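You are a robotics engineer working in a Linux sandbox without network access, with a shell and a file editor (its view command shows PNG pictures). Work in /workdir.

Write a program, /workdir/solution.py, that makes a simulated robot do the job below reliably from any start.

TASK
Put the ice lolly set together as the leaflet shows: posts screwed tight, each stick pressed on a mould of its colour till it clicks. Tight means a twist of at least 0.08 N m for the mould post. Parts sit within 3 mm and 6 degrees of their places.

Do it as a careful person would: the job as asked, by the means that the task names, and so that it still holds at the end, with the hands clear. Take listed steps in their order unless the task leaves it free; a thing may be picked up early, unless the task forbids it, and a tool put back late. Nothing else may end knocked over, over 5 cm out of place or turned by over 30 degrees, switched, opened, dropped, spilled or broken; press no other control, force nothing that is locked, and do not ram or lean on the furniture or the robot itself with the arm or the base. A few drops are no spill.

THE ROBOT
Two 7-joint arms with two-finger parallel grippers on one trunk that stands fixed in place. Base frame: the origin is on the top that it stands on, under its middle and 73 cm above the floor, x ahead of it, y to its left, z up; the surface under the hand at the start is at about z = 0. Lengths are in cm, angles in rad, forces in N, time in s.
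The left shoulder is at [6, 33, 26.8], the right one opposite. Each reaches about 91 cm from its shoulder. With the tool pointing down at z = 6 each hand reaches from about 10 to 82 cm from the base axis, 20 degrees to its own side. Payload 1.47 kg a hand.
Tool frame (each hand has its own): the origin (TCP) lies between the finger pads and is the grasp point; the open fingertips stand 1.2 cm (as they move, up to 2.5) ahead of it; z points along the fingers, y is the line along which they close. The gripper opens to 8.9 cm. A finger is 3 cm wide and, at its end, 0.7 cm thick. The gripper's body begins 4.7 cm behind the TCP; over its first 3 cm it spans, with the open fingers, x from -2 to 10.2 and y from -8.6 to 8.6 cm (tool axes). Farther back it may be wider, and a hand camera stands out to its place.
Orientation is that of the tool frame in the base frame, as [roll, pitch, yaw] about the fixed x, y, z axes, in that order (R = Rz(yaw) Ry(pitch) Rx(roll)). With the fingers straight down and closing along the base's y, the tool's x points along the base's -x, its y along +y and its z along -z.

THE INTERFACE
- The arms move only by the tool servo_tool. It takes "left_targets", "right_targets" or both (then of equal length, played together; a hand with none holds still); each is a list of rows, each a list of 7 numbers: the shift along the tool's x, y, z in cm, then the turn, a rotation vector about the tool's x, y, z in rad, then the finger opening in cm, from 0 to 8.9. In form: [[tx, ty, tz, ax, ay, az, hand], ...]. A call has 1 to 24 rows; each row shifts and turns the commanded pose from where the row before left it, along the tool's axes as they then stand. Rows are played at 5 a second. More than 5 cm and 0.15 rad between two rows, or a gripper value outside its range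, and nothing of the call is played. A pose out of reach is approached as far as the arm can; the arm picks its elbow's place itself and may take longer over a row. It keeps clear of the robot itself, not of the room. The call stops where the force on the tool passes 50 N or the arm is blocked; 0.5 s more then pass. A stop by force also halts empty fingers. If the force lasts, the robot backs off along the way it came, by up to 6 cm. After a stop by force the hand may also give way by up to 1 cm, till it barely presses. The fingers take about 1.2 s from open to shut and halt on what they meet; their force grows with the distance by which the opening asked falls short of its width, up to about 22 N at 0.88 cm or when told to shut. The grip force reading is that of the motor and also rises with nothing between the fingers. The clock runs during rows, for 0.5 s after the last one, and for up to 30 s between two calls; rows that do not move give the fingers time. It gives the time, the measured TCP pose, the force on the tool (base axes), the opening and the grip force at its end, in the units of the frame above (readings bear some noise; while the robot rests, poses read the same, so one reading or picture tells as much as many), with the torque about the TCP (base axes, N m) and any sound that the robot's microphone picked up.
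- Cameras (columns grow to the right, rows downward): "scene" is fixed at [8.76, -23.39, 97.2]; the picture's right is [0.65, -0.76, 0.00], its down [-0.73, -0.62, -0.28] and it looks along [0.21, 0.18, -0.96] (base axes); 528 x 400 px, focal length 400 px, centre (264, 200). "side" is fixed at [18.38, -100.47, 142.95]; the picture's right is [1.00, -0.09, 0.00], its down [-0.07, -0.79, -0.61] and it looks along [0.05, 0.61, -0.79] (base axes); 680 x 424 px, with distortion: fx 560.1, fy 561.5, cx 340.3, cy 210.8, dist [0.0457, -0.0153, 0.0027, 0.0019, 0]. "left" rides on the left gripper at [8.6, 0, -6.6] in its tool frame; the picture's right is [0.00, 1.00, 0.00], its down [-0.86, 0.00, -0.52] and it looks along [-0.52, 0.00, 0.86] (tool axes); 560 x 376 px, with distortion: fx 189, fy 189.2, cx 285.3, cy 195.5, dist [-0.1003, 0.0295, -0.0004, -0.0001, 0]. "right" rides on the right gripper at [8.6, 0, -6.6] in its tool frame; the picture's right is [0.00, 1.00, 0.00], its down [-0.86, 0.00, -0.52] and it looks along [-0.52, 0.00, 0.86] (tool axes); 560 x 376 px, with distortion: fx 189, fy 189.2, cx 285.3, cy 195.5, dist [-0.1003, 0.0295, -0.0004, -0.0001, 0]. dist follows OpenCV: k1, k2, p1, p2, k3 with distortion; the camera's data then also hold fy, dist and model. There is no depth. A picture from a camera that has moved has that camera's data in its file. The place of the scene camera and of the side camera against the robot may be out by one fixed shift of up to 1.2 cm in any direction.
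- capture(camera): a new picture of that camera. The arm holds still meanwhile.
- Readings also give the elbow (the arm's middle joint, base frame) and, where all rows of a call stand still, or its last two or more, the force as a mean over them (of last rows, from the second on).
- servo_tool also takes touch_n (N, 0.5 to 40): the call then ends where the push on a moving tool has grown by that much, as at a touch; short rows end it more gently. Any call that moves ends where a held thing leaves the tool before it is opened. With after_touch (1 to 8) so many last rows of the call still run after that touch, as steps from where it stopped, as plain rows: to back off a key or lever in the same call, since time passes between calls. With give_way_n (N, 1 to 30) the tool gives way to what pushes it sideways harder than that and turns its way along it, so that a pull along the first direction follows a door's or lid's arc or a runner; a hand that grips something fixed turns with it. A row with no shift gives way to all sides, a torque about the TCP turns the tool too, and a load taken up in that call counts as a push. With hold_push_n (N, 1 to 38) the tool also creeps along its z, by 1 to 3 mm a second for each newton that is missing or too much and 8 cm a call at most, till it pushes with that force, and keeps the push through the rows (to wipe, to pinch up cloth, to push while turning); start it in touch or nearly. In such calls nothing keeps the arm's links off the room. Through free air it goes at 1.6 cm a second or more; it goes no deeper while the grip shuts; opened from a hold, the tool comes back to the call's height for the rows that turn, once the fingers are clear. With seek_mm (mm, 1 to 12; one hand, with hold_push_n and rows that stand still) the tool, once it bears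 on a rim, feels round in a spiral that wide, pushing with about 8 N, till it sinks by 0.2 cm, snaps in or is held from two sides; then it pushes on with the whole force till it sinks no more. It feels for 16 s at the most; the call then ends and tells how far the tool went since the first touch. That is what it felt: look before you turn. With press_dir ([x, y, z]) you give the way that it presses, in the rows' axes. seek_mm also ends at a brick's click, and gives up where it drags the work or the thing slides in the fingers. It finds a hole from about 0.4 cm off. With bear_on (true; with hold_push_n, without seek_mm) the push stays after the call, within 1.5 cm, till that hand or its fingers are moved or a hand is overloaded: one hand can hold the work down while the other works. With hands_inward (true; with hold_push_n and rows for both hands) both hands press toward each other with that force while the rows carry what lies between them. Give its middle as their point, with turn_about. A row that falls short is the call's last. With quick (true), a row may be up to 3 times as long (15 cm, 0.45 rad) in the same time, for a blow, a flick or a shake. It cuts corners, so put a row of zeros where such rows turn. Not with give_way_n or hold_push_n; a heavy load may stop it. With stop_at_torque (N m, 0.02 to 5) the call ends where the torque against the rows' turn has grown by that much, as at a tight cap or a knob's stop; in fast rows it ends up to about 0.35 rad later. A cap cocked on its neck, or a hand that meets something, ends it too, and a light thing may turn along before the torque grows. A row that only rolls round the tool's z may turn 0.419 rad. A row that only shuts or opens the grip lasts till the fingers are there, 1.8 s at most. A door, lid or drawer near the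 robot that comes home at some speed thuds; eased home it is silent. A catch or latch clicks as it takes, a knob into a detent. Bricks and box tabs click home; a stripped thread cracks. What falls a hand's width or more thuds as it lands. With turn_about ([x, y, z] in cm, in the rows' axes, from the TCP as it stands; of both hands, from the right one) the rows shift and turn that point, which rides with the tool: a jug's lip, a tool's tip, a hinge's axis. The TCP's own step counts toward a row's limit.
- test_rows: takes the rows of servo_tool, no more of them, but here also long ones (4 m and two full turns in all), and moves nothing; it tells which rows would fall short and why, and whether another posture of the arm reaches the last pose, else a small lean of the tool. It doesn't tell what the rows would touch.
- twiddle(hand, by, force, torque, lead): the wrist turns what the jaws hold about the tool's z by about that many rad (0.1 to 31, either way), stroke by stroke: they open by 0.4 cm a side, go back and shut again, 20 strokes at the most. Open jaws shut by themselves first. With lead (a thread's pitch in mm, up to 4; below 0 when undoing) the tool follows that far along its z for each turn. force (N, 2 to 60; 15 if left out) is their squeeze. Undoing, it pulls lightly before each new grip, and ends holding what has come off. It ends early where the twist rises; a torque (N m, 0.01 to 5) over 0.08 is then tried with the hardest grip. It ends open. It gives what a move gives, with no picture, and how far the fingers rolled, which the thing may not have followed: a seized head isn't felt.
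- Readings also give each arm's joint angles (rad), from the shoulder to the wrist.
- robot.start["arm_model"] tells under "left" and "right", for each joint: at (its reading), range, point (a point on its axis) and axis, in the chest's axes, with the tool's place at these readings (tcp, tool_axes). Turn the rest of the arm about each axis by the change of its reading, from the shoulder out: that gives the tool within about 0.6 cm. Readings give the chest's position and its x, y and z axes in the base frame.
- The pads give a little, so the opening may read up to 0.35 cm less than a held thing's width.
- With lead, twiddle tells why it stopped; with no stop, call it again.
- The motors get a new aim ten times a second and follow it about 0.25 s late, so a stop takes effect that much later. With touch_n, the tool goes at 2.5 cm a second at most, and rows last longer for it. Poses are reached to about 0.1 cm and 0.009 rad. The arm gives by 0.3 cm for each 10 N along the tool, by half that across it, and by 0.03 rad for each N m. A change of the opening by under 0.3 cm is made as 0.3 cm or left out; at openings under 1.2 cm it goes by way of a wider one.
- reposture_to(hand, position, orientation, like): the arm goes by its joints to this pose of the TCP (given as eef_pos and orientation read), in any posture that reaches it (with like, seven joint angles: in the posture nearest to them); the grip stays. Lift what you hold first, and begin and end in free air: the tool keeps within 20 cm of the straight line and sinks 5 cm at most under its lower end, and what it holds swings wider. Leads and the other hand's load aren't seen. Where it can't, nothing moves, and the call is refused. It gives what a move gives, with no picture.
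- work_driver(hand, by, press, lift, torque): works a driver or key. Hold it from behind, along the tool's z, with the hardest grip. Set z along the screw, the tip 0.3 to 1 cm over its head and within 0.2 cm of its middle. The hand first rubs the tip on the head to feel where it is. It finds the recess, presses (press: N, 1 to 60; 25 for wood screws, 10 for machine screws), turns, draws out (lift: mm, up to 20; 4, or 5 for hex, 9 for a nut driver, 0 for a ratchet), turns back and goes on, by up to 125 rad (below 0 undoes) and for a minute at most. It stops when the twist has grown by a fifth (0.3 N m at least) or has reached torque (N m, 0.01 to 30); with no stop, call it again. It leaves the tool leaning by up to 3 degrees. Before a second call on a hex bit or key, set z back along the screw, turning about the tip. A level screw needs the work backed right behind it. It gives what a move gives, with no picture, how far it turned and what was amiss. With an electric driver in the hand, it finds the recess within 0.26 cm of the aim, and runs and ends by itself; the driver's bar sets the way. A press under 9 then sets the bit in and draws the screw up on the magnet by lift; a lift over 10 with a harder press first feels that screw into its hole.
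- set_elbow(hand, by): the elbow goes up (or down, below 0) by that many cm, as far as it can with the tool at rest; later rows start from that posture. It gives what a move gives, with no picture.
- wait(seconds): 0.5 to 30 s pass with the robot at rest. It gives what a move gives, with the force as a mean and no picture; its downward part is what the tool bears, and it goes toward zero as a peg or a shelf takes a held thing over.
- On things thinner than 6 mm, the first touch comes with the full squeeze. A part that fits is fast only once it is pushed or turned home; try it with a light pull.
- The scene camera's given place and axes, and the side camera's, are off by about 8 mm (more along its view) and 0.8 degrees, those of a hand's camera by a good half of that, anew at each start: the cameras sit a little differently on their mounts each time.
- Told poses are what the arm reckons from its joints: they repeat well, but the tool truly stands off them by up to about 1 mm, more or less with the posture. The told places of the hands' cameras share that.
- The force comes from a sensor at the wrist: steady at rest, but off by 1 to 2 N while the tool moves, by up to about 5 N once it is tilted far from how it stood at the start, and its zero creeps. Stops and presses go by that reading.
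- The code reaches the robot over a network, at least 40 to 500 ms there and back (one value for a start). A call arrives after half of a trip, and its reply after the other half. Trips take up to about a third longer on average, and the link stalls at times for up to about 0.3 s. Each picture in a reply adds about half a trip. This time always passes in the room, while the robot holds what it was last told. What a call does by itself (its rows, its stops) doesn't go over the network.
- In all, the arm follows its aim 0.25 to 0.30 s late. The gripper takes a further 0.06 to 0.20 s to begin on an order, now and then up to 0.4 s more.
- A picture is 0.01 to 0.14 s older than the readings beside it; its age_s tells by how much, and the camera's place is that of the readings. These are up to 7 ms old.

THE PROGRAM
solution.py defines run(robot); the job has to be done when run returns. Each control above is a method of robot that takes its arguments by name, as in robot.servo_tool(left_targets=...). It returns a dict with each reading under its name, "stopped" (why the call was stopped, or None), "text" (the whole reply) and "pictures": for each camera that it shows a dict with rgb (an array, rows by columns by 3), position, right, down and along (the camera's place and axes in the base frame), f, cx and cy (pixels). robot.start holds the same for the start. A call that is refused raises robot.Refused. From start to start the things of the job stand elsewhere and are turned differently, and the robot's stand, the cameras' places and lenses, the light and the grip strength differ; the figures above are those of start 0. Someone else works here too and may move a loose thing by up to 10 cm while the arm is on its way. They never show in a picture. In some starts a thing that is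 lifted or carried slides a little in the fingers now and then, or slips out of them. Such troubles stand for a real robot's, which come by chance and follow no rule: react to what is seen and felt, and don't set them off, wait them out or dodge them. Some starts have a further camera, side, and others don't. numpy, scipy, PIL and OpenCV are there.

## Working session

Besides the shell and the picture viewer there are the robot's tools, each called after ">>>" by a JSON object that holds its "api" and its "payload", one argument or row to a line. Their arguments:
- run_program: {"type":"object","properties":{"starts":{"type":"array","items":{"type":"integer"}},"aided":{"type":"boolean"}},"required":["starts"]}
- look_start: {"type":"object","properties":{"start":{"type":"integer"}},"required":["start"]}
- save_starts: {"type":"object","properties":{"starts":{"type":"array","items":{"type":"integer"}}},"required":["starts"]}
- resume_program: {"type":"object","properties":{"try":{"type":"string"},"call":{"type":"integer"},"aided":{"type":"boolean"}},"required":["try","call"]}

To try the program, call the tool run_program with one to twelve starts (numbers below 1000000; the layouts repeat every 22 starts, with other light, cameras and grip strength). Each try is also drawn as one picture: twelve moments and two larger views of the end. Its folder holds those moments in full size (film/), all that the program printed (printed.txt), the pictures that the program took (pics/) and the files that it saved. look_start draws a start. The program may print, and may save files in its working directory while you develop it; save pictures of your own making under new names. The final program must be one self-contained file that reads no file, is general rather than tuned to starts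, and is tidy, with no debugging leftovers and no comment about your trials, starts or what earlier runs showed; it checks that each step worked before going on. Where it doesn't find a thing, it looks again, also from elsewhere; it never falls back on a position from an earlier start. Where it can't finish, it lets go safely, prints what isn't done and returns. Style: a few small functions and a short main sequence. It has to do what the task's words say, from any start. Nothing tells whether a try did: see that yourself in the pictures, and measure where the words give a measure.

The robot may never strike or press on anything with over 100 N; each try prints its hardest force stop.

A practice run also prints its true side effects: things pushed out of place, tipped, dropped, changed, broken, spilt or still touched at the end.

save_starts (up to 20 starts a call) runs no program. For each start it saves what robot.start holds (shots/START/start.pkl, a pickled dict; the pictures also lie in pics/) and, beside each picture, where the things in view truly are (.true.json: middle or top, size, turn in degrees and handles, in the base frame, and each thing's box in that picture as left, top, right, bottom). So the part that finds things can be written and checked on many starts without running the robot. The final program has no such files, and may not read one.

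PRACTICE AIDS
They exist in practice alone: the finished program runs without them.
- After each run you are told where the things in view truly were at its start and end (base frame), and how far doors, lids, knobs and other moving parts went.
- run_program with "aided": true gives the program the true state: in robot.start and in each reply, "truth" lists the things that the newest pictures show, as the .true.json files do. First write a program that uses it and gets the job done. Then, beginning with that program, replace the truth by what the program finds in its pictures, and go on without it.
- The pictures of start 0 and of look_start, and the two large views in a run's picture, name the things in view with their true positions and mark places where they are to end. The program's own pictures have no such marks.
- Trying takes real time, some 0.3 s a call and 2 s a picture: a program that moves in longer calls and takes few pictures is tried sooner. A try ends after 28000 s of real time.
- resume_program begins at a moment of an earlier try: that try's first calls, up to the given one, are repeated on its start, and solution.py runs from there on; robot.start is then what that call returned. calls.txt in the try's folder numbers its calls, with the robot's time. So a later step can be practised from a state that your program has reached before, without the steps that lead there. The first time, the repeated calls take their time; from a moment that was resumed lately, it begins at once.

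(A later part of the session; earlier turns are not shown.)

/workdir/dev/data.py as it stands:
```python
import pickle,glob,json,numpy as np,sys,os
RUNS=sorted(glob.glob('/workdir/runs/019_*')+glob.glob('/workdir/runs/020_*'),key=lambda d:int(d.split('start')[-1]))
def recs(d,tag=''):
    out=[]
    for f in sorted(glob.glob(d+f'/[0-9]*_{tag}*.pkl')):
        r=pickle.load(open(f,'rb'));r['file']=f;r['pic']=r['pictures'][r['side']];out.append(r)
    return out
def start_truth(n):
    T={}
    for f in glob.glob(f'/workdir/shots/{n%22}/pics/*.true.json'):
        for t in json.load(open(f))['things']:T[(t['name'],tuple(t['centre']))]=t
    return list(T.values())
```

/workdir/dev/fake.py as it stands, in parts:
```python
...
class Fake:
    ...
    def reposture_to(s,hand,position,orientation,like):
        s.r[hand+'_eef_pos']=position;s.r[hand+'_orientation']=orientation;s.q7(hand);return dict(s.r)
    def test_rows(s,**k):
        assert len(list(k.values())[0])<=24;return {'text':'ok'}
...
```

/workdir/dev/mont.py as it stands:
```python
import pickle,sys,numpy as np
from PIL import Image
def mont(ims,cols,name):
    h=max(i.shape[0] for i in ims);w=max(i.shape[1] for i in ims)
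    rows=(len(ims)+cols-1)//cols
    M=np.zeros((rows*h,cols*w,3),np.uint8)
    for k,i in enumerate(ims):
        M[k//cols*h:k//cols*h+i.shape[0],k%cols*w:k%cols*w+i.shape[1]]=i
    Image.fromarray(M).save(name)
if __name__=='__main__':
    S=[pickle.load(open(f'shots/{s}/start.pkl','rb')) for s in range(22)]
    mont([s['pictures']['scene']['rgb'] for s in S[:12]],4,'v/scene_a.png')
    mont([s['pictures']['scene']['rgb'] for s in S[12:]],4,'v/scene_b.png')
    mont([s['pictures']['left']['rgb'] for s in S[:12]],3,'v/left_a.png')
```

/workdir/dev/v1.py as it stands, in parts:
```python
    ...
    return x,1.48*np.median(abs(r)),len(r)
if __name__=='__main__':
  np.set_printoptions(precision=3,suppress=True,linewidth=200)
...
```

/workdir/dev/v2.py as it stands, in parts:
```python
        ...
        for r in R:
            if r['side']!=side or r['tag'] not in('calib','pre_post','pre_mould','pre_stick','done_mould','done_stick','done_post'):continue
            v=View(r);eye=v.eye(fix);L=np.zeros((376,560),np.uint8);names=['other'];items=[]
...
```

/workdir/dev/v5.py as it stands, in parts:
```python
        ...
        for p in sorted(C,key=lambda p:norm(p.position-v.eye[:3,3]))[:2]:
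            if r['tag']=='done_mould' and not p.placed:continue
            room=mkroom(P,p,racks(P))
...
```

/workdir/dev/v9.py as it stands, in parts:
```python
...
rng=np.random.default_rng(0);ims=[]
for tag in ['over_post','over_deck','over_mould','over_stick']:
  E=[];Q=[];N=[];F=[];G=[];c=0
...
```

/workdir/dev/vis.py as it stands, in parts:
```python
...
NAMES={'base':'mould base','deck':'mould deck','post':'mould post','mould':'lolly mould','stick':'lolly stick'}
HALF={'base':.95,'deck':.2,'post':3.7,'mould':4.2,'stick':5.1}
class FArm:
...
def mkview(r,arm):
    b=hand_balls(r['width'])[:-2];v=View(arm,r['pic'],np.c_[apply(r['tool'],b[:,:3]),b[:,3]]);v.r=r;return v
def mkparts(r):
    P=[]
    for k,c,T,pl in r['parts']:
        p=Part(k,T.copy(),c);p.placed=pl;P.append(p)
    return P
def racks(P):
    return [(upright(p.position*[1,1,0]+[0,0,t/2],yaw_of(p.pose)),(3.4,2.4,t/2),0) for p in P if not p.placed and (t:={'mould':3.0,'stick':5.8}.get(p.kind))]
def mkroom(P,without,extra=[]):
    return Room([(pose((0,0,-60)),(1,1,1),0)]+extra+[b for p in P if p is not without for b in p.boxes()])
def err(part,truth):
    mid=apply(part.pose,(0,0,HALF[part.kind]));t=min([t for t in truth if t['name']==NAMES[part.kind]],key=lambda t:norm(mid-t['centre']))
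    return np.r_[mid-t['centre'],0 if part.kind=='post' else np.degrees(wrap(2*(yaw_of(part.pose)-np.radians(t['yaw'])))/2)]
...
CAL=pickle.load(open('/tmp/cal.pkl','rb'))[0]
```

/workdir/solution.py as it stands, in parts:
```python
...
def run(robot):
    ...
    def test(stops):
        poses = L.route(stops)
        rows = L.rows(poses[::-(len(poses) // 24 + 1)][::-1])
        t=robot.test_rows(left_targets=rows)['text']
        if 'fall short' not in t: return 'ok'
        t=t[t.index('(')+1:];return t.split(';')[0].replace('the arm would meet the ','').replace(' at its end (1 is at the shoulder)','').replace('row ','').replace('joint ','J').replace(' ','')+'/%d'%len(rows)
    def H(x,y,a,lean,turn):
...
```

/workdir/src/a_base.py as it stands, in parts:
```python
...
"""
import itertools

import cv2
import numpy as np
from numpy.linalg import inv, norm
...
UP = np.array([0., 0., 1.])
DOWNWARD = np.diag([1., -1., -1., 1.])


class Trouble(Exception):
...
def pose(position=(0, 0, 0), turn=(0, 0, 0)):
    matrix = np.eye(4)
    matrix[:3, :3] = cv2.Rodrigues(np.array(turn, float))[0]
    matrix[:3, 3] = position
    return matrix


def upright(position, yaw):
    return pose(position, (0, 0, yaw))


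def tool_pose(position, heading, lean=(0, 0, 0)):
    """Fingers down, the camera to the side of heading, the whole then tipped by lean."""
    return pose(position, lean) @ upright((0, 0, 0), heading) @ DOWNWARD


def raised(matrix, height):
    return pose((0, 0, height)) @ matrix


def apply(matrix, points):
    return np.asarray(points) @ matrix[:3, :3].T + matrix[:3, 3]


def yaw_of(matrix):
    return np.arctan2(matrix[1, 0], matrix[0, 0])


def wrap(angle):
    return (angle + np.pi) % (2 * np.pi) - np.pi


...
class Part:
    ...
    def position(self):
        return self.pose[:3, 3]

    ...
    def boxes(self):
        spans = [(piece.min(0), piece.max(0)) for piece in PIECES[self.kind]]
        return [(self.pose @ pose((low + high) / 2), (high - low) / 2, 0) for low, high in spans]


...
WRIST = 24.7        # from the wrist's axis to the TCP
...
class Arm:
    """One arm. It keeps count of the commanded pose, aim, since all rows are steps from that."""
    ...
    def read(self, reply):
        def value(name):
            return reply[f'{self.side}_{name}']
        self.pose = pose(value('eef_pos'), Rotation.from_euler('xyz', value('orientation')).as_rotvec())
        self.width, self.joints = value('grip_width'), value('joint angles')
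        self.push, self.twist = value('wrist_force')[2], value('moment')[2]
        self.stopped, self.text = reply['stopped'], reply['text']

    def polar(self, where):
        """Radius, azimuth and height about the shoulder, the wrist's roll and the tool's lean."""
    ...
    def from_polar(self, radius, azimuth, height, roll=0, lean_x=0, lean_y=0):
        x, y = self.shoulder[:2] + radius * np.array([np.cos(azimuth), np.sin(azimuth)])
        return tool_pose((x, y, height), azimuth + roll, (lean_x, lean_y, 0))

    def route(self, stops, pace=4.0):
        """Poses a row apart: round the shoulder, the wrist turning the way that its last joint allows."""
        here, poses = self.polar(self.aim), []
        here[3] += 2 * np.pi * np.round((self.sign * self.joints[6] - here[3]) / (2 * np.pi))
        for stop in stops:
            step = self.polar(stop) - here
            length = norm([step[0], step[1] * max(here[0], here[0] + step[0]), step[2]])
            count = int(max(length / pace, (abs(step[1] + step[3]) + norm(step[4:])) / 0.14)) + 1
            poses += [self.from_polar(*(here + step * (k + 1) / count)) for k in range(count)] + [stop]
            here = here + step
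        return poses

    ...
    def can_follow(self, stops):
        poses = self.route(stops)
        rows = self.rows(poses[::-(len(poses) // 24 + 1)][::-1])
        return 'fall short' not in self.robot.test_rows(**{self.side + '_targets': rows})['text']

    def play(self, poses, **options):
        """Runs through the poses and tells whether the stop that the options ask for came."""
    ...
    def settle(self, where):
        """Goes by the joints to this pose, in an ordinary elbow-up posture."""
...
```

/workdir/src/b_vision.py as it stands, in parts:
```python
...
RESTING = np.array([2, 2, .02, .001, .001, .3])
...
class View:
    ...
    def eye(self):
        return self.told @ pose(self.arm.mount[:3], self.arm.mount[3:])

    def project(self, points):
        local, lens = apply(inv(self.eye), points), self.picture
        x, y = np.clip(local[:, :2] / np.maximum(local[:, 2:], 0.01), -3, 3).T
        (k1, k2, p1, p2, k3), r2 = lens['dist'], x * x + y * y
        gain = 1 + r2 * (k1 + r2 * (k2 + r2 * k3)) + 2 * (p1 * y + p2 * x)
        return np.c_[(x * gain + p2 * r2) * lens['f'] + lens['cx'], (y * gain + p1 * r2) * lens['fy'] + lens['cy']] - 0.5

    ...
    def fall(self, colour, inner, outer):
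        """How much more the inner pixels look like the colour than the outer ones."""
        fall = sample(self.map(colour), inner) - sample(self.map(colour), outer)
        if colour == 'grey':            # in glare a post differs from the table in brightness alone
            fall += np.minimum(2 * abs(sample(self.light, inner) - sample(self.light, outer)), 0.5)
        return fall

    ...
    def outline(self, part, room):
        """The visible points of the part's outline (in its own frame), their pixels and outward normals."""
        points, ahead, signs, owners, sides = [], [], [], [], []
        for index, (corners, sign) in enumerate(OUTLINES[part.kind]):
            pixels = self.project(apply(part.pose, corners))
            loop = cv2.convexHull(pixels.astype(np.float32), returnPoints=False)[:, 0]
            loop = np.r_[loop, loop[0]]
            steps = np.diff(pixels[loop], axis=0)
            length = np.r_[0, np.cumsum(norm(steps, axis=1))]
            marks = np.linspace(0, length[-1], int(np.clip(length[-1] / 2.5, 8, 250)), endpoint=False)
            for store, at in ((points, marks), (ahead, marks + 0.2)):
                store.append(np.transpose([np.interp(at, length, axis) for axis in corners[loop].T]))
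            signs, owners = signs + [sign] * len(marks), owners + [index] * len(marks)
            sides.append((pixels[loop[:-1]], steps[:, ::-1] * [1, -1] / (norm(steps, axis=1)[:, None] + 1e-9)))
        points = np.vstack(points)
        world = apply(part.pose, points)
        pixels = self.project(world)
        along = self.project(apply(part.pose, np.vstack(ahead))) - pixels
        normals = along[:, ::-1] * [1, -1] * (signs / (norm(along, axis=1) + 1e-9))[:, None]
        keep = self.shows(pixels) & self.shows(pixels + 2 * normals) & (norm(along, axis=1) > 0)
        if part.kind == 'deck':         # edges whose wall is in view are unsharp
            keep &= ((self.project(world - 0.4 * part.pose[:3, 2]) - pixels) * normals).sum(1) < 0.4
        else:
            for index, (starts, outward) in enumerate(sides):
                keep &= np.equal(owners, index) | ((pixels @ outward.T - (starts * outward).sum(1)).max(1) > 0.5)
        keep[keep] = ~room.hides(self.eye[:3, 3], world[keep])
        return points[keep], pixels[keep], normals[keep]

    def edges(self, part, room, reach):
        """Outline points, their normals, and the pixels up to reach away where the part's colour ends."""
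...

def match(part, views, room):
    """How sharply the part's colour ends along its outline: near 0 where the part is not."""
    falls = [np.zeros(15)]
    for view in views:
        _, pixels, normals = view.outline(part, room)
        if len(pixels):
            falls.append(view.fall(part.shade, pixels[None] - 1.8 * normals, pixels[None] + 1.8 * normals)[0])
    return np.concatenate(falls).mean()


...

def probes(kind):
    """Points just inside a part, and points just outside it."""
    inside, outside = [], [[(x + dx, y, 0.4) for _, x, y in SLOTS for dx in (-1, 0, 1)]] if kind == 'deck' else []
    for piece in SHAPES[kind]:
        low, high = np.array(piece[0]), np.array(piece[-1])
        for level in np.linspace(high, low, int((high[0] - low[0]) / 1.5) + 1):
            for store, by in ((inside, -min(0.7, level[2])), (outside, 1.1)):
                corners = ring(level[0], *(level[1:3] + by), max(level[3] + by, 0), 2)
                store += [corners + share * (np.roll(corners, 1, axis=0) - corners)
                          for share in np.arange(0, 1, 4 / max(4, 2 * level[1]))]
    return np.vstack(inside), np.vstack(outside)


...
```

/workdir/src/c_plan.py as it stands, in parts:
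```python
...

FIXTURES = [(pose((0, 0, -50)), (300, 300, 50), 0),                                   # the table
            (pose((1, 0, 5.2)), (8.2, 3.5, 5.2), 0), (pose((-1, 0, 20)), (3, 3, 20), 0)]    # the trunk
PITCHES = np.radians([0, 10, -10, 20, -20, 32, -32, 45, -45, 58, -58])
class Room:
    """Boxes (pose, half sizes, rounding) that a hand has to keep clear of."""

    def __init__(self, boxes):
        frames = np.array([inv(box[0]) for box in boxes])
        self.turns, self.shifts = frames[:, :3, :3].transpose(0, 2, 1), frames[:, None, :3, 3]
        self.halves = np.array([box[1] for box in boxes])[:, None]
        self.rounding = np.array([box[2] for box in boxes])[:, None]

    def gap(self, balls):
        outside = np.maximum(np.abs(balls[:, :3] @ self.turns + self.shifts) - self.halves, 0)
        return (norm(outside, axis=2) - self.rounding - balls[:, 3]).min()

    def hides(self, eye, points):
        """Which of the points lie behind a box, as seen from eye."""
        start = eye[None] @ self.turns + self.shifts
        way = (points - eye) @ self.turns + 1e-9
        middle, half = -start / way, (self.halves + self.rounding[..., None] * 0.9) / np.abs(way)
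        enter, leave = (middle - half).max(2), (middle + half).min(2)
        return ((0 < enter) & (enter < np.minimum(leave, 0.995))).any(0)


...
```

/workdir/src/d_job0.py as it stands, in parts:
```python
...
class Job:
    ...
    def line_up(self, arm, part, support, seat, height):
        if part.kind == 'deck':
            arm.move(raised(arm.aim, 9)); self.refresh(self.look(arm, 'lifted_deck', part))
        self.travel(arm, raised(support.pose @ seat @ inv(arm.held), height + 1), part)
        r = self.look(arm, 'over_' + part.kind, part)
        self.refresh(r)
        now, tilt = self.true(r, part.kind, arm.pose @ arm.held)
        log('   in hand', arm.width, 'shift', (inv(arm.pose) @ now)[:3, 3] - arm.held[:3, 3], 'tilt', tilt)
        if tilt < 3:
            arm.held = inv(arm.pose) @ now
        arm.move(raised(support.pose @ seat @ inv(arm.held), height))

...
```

>>> {"api": "run_program", "payload": {
  "starts": [12],
  "aided": true
}}

```text
start 12: the program ran to its end; ended at 73 s after 84 calls; force stops 0; side effects: none; picture: runs/024_start12/film.png
truly, at the start (base frame, cm): mould base middle [23.2, -33.7, 1.0], turned -60.0 degrees; mould deck middle [41.5, -29.2, 2.2], turned -92.0 degrees; lolly mould middle [15.6, -6.2, 4.8], turned -99.0 degrees; lolly mould middle [23.0, 1.7, 4.8], turned -99.0 degrees; lolly mould middle [17.0, 2.6, 4.8], turned -99.0 degrees; lolly mould middle [27.4, -8.2, 4.8], turned -99.0 degrees; lolly mould middle [28.9, 0.7, 4.8], turned -99.0 degrees; lolly mould middle [21.5, -7.2, 4.8], turned -99.0 degrees; mould post middle [43.9, -14.0, 3.7], turned 89.0 degrees; mould post middle [41.6, -46.2, 3.7], turned 59.0 degrees; lolly stick middle [23.1, -53.7, 5.9], turned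 -84.0 degrees; lolly stick middle [18.1, -63.2, 5.9], turned -84.0 degrees; lolly stick middle [24.0, -62.6, 5.9], turned -84.0 degrees; lolly stick middle [11.2, -54.9, 5.9], turned -84.0 degrees; lolly stick middle [12.1, -63.8, 5.9], turned -84.0 degrees; lolly stick middle [17.1, -54.3, 5.9], turned -84.0 degrees
truly, at the end (base frame, cm): mould base middle [23.2, -33.7, 1.0], turned -60.0 degrees; mould deck middle [41.5, -29.2, 2.2], turned -92.0 degrees; lolly mould middle [15.6, -6.2, 4.8], turned -99.0 degrees; lolly mould middle [23.0, 1.7, 4.8], turned -99.0 degrees; lolly mould middle [17.0, 2.6, 4.8], turned -99.0 degrees; lolly mould middle [27.4, -8.2, 4.8], turned -99.0 degrees; lolly mould middle [28.9, 0.7, 4.8], turned -99.0 degrees; lolly mould middle [21.5, -7.2, 4.8], turned -99.0 degrees; mould post middle [43.9, -14.0, 3.7], turned 89.0 degrees; mould post middle [41.6, -46.2, 3.7], turned 59.0 degrees; lolly stick middle [23.1, -53.7, 5.9], turned -84.0 degrees; lolly stick middle [18.1, -63.2, 5.9], turned -84.0 degrees; lolly stick middle [24.0, -62.6, 5.9], turned -84.0 degrees; lolly stick middle [11.2, -54.9, 5.9], turned -84.0 degrees; lolly stick middle [12.1, -63.8, 5.9], turned -84.0 degrees; lolly stick middle [17.1, -54.3, 5.9], turned -84.0 degrees
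(23.2, -33.7, 120) down refused it found no way there; nothing moved
(23.2, -33.7, 120) lean refused it found no way there; nothing moved
(23.2, -35, 130) down refused it found no way there; nothing moved
(23.2, -35, 130) lean refused it found no way there; nothing moved
(24, -33, 110) down refused it found no way there; nothing moved
(24, -33, 110) lean refused it found no way there; nothing moved
(21, -35, 100) down refused it found no way there; nothing moved
(21, -35, 100) lean refused it found no way there; nothing moved
(22.7, -21, 110) down [ 1.1 -0.   0.1  1.9  0.   1.3  1.6] ok ok ok ok ok ok
(22.7, -21, 110) lean [ 0.1 -0.7  1.1  2.5  1.5  0.7  1.8] ok ok ok ok ok ok
(21, 1, 100) down [ 1.  -0.8  0.   2.5  0.   1.4  1.6] 11:robot'sbody/20 13:J2,4/18 12:robot'sbody/19 15:robot'sbody/17 13:robot'sbody/18 ok
(21, 1, 100) lean [ 0.3 -1.2  0.2  3.   0.9  1.2  1.6] 3:J2,4/10 2:J2,4/7 3:J4,7/9 5:robot'sbody/7 4:robot'sbody/9 ok
(22, -0.5, 91) down [ 0.6 -0.7  0.3  2.4  0.2  1.4  1.4] 14:J2,4/19 ok ok ok ok ok
(22, -0.5, 91) lean [ 0.4 -0.9  0.1  2.9  0.9  1.1  1.4] 5:robot'sbody/10 ok ok ok ok ok
(23, 0, 105) down [ 1.  -0.7  0.1  2.4  0.   1.4  1.6] 13:J4,7/21 14:J2,4/19 13:robot'sbody/19 ok 13:robot'sbody/18 ok
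(23, 0, 105) lean [ 0.4 -1.2  0.2  3.   1.   1.1  1.7] 3:J4,7/10 1:robot'sbody/7 3:J4,7/9 ok 4:robot'sbody/9 ok
```

```bash
cd /workdir && cat src/a_base.py > solution.py && cat >> solution.py <<'E'

def run(robot):
    L,R=Arm(robot,'left'),Arm(robot,'right')
    for arm in (L,R):
        arm.play([raised(arm.aim, h) for h in np.linspace(0, 37 - arm.aim[2, 3], 6)[1:]])
    L.settle(L.from_polar(38,0.95,36,0)); R.settle(R.from_polar(38,-0.95,36,0))
    def test(stops):
        poses = L.route(stops)
        rows = L.rows(poses[::-(len(poses) // 24 + 1)][::-1])
        t=robot.test_rows(left_targets=rows)['text']
        if 'fall short' not in t: return 'ok'
        t=t[t.index('(')+1:];return t.split(';')[0].replace('the arm would meet the ','').replace(' at its end (1 is at the shoulder)','').replace('row ','').replace('joint ','J').replace(' ','')+'/%d'%len(rows)
    def H(x,y,a,lean,turn):
        return upright((x,y,7),np.radians(a))@upright((10.15-2*abs(turn),0,.4),turn)@tool_pose((0,0,0),0,(0,lean,0))@pose((-1.5,0,-1.2))
    V=[(l,t) for l in (.9,.7,.55) for t in (0,-.3)]
    for c in ((23.2,-33.7,120),(23.2,-35,130),(24,-33,110),(21,-35,100)):
        hold=H(*c,.9,-.3);p=L.polar(hold)
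        for name,st in (('down',L.from_polar(p[0]-6,p[1]+.35,24,1.6)),('lean',pose((8,5,14))@H(*c,.7,-.3))):
            try:
                L.settle(L.from_polar(38,-.3,36,0))
                if name=='down': L.settle(st)
                else:
                    w=st[:3,3]-WRIST*st[:3,2]-L.shoulder
                    L.read(robot.reposture_to(hand='left',position=st[:3,3].tolist(),like=[-float(np.arctan2(w[1],w[0])),0.3,0,2.1,2,.5,.6],orientation=Rotation.from_matrix(st[:3,:3]).as_euler('xyz').tolist()));L.aim=L.pose
            except robot.Refused as e:
                print(c,name,'refused',str(e)[:60]);continue
            print(c,name,np.round(L.joints,1),*[test([raised(H(*c,*v),5),H(*c,*v)]) for v in V])
E
```

```text
(no output)
```

>>> {"api": "run_program", "payload": {
  "starts": [12],
  "aided": true
}}

```text
start 12: the program ran to its end; ended at 72 s after 68 calls; force stops 0; side effects: none; picture: runs/025_start12/film.png
truly, at the start (base frame, cm): mould base middle [23.2, -33.7, 1.0], turned -60.0 degrees; mould deck middle [41.5, -29.2, 2.2], turned -92.0 degrees; lolly mould middle [15.6, -6.2, 4.8], turned -99.0 degrees; lolly mould middle [23.0, 1.7, 4.8], turned -99.0 degrees; lolly mould middle [17.0, 2.6, 4.8], turned -99.0 degrees; lolly mould middle [27.4, -8.2, 4.8], turned -99.0 degrees; lolly mould middle [28.9, 0.7, 4.8], turned -99.0 degrees; lolly mould middle [21.5, -7.2, 4.8], turned -99.0 degrees; mould post middle [43.9, -14.0, 3.7], turned 89.0 degrees; mould post middle [41.6, -46.2, 3.7], turned 59.0 degrees; lolly stick middle [23.1, -53.7, 5.9], turned -84.0 degrees; lolly stick middle [18.1, -63.2, 5.9], turned -84.0 degrees; lolly stick middle [24.0, -62.6, 5.9], turned -84.0 degrees; lolly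 stick middle [11.2, -54.9, 5.9], turned -84.0 degrees; lolly stick middle [12.1, -63.8, 5.9], turned -84.0 degrees; lolly stick middle [17.1, -54.3, 5.9], turned -84.0 degrees
truly, at the end (base frame, cm): mould base middle [23.2, -33.7, 1.0], turned -60.0 degrees; mould deck middle [41.5, -29.2, 2.2], turned -92.0 degrees; lolly mould middle [15.6, -6.2, 4.8], turned -99.0 degrees; lolly mould middle [23.0, 1.7, 4.8], turned -99.0 degrees; lolly mould middle [17.0, 2.6, 4.8], turned -99.0 degrees; lolly mould middle [27.4, -8.2, 4.8], turned -99.0 degrees; lolly mould middle [28.9, 0.7, 4.8], turned -99.0 degrees; lolly mould middle [21.5, -7.2, 4.8], turned -99.0 degrees; mould post middle [43.9, -14.0, 3.7], turned 89.0 degrees; mould post middle [41.6, -46.2, 3.7], turned 59.0 degrees; lolly stick middle [23.1, -53.7, 5.9], turned -84.0 degrees; lolly stick middle [18.1, -63.2, 5.9], turned -84.0 degrees; lolly stick middle [24.0, -62.6, 5.9], turned -84.0 degrees; lolly stick middle [11.2, -54.9, 5.9], turned -84.0 degrees; lolly stick middle [12.1, -63.8, 5.9], turned -84.0 degrees; lolly stick middle [17.1, -54.3, 5.9], turned -84.0 degrees
(23.2, -33.7, 120) down [ 1.   0.2  0.   1.7 -0.   1.2  1.6] 13:otherarm/23 18:otherarm/24 12:otherarm/22 13:otherarm/23 12:otherarm/22 13:otherarm/23
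(23.2, -33.7, 120) lean [ 0.5  0.4  0.8  1.7  2.7 -0.5  0.2] 7:otherarm/17 9:otherarm/17 7:otherarm/17 7:otherarm/17 7:otherarm/17 7:otherarm/17
(23.2, -35, 130) down [ 1.1  0.3 -0.   1.6  0.   1.2  1.6] 11:otherarm/22 12:otherarm/23 11:otherarm/21 12:otherarm/22 12:otherarm/21 12:otherarm/22
(23.2, -35, 130) lean [ 0.8  0.4  0.6  1.7  2.4 -0.5  0.7] 6:otherarm/17 6:otherarm/17 6:otherarm/17 6:otherarm/17 7:otherarm/17 6:otherarm/17
(24, -33, 110) down [ 1.   0.2 -0.   1.8  0.   1.2  1.6] ok ok 19:otherarm/23 ok 18:otherarm/22 ok
(24, -33, 110) lean [ 0.3  0.5  1.   1.7  2.8 -0.6 -0.2] 10:otherarm/17 ok 10:otherarm/17 ok 10:otherarm/17 ok
(21, -35, 100) down [ 1.   0.2  0.   1.7 -0.   1.2  1.6] ok ok ok ok ok ok
(21, -35, 100) lean [ 2.2  0.2 -1.   2.1  1.1  0.5  1.8] ok ok ok ok ok ok
```

```bash
cd /workdir && python - <<'E'
s=open('src/a_base.py').read()
s=s.replace('''import itertools

''','''import itertools
from collections import namedtuple

''')
s=s.replace('''DOWNWARD = np.diag([1., -1., -1., 1.])
''','''DOWNWARD = np.diag([1., -1., -1., 1.])
Box = namedtuple('Box', 'pose halves rounding owner', defaults=(0, None))
''')
s=s.replace('''        return [(self.pose @ pose((low + high) / 2), (high - low) / 2, 0) for low, high in spans]''','''        return [Box(self.pose @ pose((low + high) / 2), (high - low) / 2, 0, self) for low, high in spans]''')
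s=s.replace('''        here[3] += 2 * np.pi * np.round((self.sign * self.joints[6] - here[3]) / (2 * np.pi))
        for stop in stops:
            step = self.polar(stop) - here
''','''        here[3] += 2 * np.pi * np.round((self.sign * (self.joints[4] + self.joints[6]) - here[3]) / (2 * np.pi))
        for stop in stops:
            step = self.polar(stop) - here
            if abs(here[3] + step[3]) > 2.75:
                step[3] = wrap(step[3])
''')
open('src/a_base.py','w').write(s)

s=open('src/c_plan.py').read()
s=s.replace('''FIXTURES = [(pose((0, 0, -50)), (300, 300, 50), 0),                                   # the table
            (pose((1, 0, 5.2)), (8.2, 3.5, 5.2), 0), (pose((-1, 0, 20)), (3, 3, 20), 0)]    # the trunk''','''FIXTURES = [Box(pose((0, 0, -50)), (300, 300, 50)),                                       # the table
            Box(pose((1, 0, 5.2)), (8.2, 3.5, 5.2)), Box(pose((-1, 0, 20)), (3, 3, 20))]  # the trunk''')
s=s.replace('''    """Boxes (pose, half sizes, rounding) that a hand has to keep clear of."""''','''    """Boxes that a hand has to keep clear of and that a camera cannot see through."""''')
s=s.replace('''        frames = np.array([inv(box[0]) for box in boxes])''','''        frames, self.owners = inv([box.pose for box in boxes]), [box.owner for box in boxes]''')
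s=s.replace('box[1] for','box.halves for').replace('box[2] for','box.rounding for')
s=s.replace('''    def hides(self, eye, points):
        """Which of the points lie behind a box, as seen from eye."""''','''    def hides(self, eye, points, part):
        """Which of the part's points lie behind something else, as seen from eye."""''')
s=s.replace('''        return ((0 < enter) & (enter < np.minimum(leave, 0.995))).any(0)''','''        others = [owner is not part for owner in self.owners]
        return ((0 < enter) & (enter < np.minimum(leave, 0.995)))[others].any(0)''')
open('src/c_plan.py','w').write(s)

s=open('src/b_vision.py').read()
s=s.replace("room.hides(self.eye[:3, 3], world[keep])","room.hides(self.eye[:3, 3], world[keep], part)")
a=s.index('def match(');b=s.index('def probes(')
s=s[:a]+'''def match(parts, views, room):
    """How sharply the parts' colours end along their outlines: near 0 where they are not."""
    falls = [np.zeros(15)]
    for view, part in itertools.product(views, parts):
        _, pixels, normals = view.outline(part, room)
        if len(pixels):
            falls.append(view.fall(part.shade, pixels[None] - 1.8 * normals, pixels[None] + 1.8 * normals)[0])
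    return np.concatenate(falls).mean()


def fit(parts, views, room, freedom, pivot=None, calibrate=None, reaches=(7, 4, 2.5, 2)):
    """Moves the parts as one, about pivot, till their outlines lie on the edges in the views.

    With calibrate (an arm), that arm's camera mount is fitted too. It returns the match."""
    pivot = upright(parts[0].points().mean(0), yaw_of(parts[0].pose)) if pivot is None else pivot
    starts, mount = [inv(pivot) @ part.pose for part in parts], None if calibrate is None else calibrate.mount
    spread = np.r_[freedom, 0.5, [] if calibrate is None else [1, 1, 1, .015, .015, .015]]

    def misses(state, found):
        for part, start in zip(parts, starts):
            part.pose = pivot @ pose(state[:3], state[3:6]) @ start
        if calibrate is not None:
            calibrate.mount = mount + state[7:]
        return np.concatenate([[]] + [((view.project(apply(part.pose, points)) - pixels) * normals).sum(1) + state[6]
                                      for view, part, points, normals, pixels in found if len(points)])

    state = np.zeros(len(spread))
    for reach in reaches:
        found = [(view, part, *view.edges(part, room, reach)) for view in views for part in parts]
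        miss = misses(state, found)
        slope = np.transpose([misses(state + 1e-4 * nudge, found) - miss for nudge in np.eye(len(state))]) / 1e-4
        step = np.zeros(len(state))
        for scale in reach / np.array([1, 2, 3, 4, 4]):
            weighted = slope.T / (1 + ((miss + slope @ step) / scale) ** 2) ** 2
            step = -np.linalg.solve(weighted @ slope + np.diag(spread ** -2), weighted @ miss + state * spread ** -2)
        state = state + step
        misses(state, found)
    return match(parts, views, room)


'''+s[b:]
open('src/b_vision.py','w').write(s)
s=open('dev/vis.py').read()
s=s.replace("return [(upright(p.position*[1,1,0]+[0,0,t/2],yaw_of(p.pose)),(3.4,2.4,t/2),0)","return [Box(upright(p.position*[1,1,0]+[0,0,t/2],yaw_of(p.pose)),(3.4,2.4,t/2),0)").replace("Room([(pose((0,0,-60)),(1,1,1),0)]","Room([Box(pose((0,0,-60)),(1,1,1),0)]")
open('dev/vis.py','w').write(s)
E
cat > dev/v8.py <<'E'
from vis import *
rng=np.random.default_rng(0)
def setup(r):
    P=mkparts(r);base=P[[p.kind for p in P].index('base')];G=[base]+[p for p in P if p.placed and p is not base]
    t=[t for t in r['truth'] if t['name']==NAMES['base']]
    if not t:return None
    t=t[0];T=upright([*t['centre'][:2],0],yaw_of(base.pose)+wrap(2*(np.radians(t['yaw'])-yaw_of(base.pose)))/2)
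    T=pose(np.r_[rng.normal(0,.2,2),0])@T@upright((0,0,0),rng.normal(0,.02));M=T@inv(base.pose)
    for p in G:p.pose=M@p.pose
    if r['tag'].startswith(('over','lifted')):
        h=P[r['index']];ts=[t for t in r['truth'] if t['name']==NAMES[h.kind]]
        t=min(ts,key=lambda t:norm(r['tool'][:3,3]+r['tool'][:3,2]*3-t['centre']));h.pose=upright(np.array(t['centre'])-HALF[h.kind]*UP,np.radians(t['yaw']))
    return P,G,mkroom(P,None,racks([p for p in P if p.position[2]<1]))
def show(tag,E,Q):
    E=np.array(E);print(tag,len(E),'mean',E.mean(0)[[0,1,3]],'rms',np.sqrt((E**2).mean(0))[[0,1,3]],'max',abs(E).max(0)[[0,1,3]],'q',np.percentile(Q,[0,10,50,100]))
if __name__=='__main__':
  for tag in ['over_post','done_post','pre_deck','lifted_deck','done_deck','over_mould','done_mould','over_stick','done_stick']:
    E=[];Q=[];Q2=[];t0=time.time()
    for d in RUNS:
      for r in recs(d,tag):
        x=setup(r)
        if x is None:continue
        P,G,room=x;v=mkview(r,FArm(CAL[d,r['side']]))
        Q.append(fit(G,[v],room,RESTING));E.append(err(G[0],r['truth']))
        if tag.startswith('done'):Q2.append(match([P[r['index']]],[v],room))
    show(tag,E,Q)
    if Q2:print('    own',np.percentile(Q2,[0,10,50,100]),(time.time()-t0)/len(E))
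  for combo in ([0,1],[1,2],[0,1,2]):
    E=[];Q=[]
    for d in RUNS:
        R=[recs(d,'done_post')[-1],recs(d,'pre_deck')[-1],recs(d,'lifted_deck')[-1]];P,G,room=setup(R[1])
        Q.append(fit(G,[mkview(R[k],FArm(CAL[d,R[k]['side']])) for k in combo],room,RESTING));E.append(err(G[0],R[1]['truth']))
    show(str(combo),E,Q)
E
python dev/v8.py
```

```text
over_post 28 mean [0.01 0.   0.02] rms [0.07 0.1  0.28] max [0.16 0.21 0.69] q [0.49 0.53 0.61 0.8 ]
done_post 28 mean [ 0.03 -0.01  0.02] rms [0.08 0.1  0.31] max [0.2  0.19 0.69] q [0.57 0.63 0.74 0.87]
    own [0.43 0.5  0.65 0.94] 0.03219479322433472
pre_deck 14 mean [-0.09  0.   -0.04] rms [0.12 0.08 0.51] max [0.22 0.16 1.03] q [0.48 0.5  0.64 0.75]
lifted_deck 14 mean [-0.17  0.01  0.24] rms [0.19 0.07 0.7 ] max [0.39 0.12 1.3 ] q [0.59 0.63 0.77 0.86]
done_deck 14 mean [-0.01 -0.05  0.01] rms [0.05 0.07 0.23] max [0.13 0.18 0.59] q [0.68 0.7  0.76 0.85]
    own [0.68 0.7  0.77 0.85] 0.058841892651149204
over_mould 57 mean [ 0.01 -0.01 -0.11] rms [0.05 0.08 0.24] max [0.11 0.17 0.49] q [0.55 0.6  0.67 0.8 ]
done_mould 57 mean [ 0.   -0.01 -0.11] rms [0.06 0.09 0.23] max [0.15 0.21 0.47] q [0.56 0.62 0.7  0.81]
    own [0.42 0.5  0.59 0.68] 0.08688775280065704
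over_stick 46 mean [ 0.02 -0.06 -0.12] rms [0.07 0.1  0.41] max [0.2  0.24 0.84] q [0.42 0.52 0.59 0.73]
done_stick 46 mean [ 0.02 -0.06 -0.13] rms [0.07 0.1  0.41] max [0.16 0.28 1.  ] q [0.48 0.52 0.59 0.69]
    own [0.32 0.41 0.55 0.65] 0.11180658444114354
[0, 1] 14 mean [-0.   -0.    0.01] rms [0.06 0.08 0.38] max [0.12 0.13 0.8 ] q [0.6  0.62 0.68 0.78]
[1, 2] 14 mean [-0.1   0.01  0.11] rms [0.11 0.1  0.57] max [0.21 0.21 1.24] q [0.41 0.52 0.61 0.75]
[0, 1, 2] 14 mean [-0.01  0.01  0.03] rms [0.06 0.08 0.41] max [0.12 0.13 0.86] q [0.54 0.6  0.65 0.73]
```

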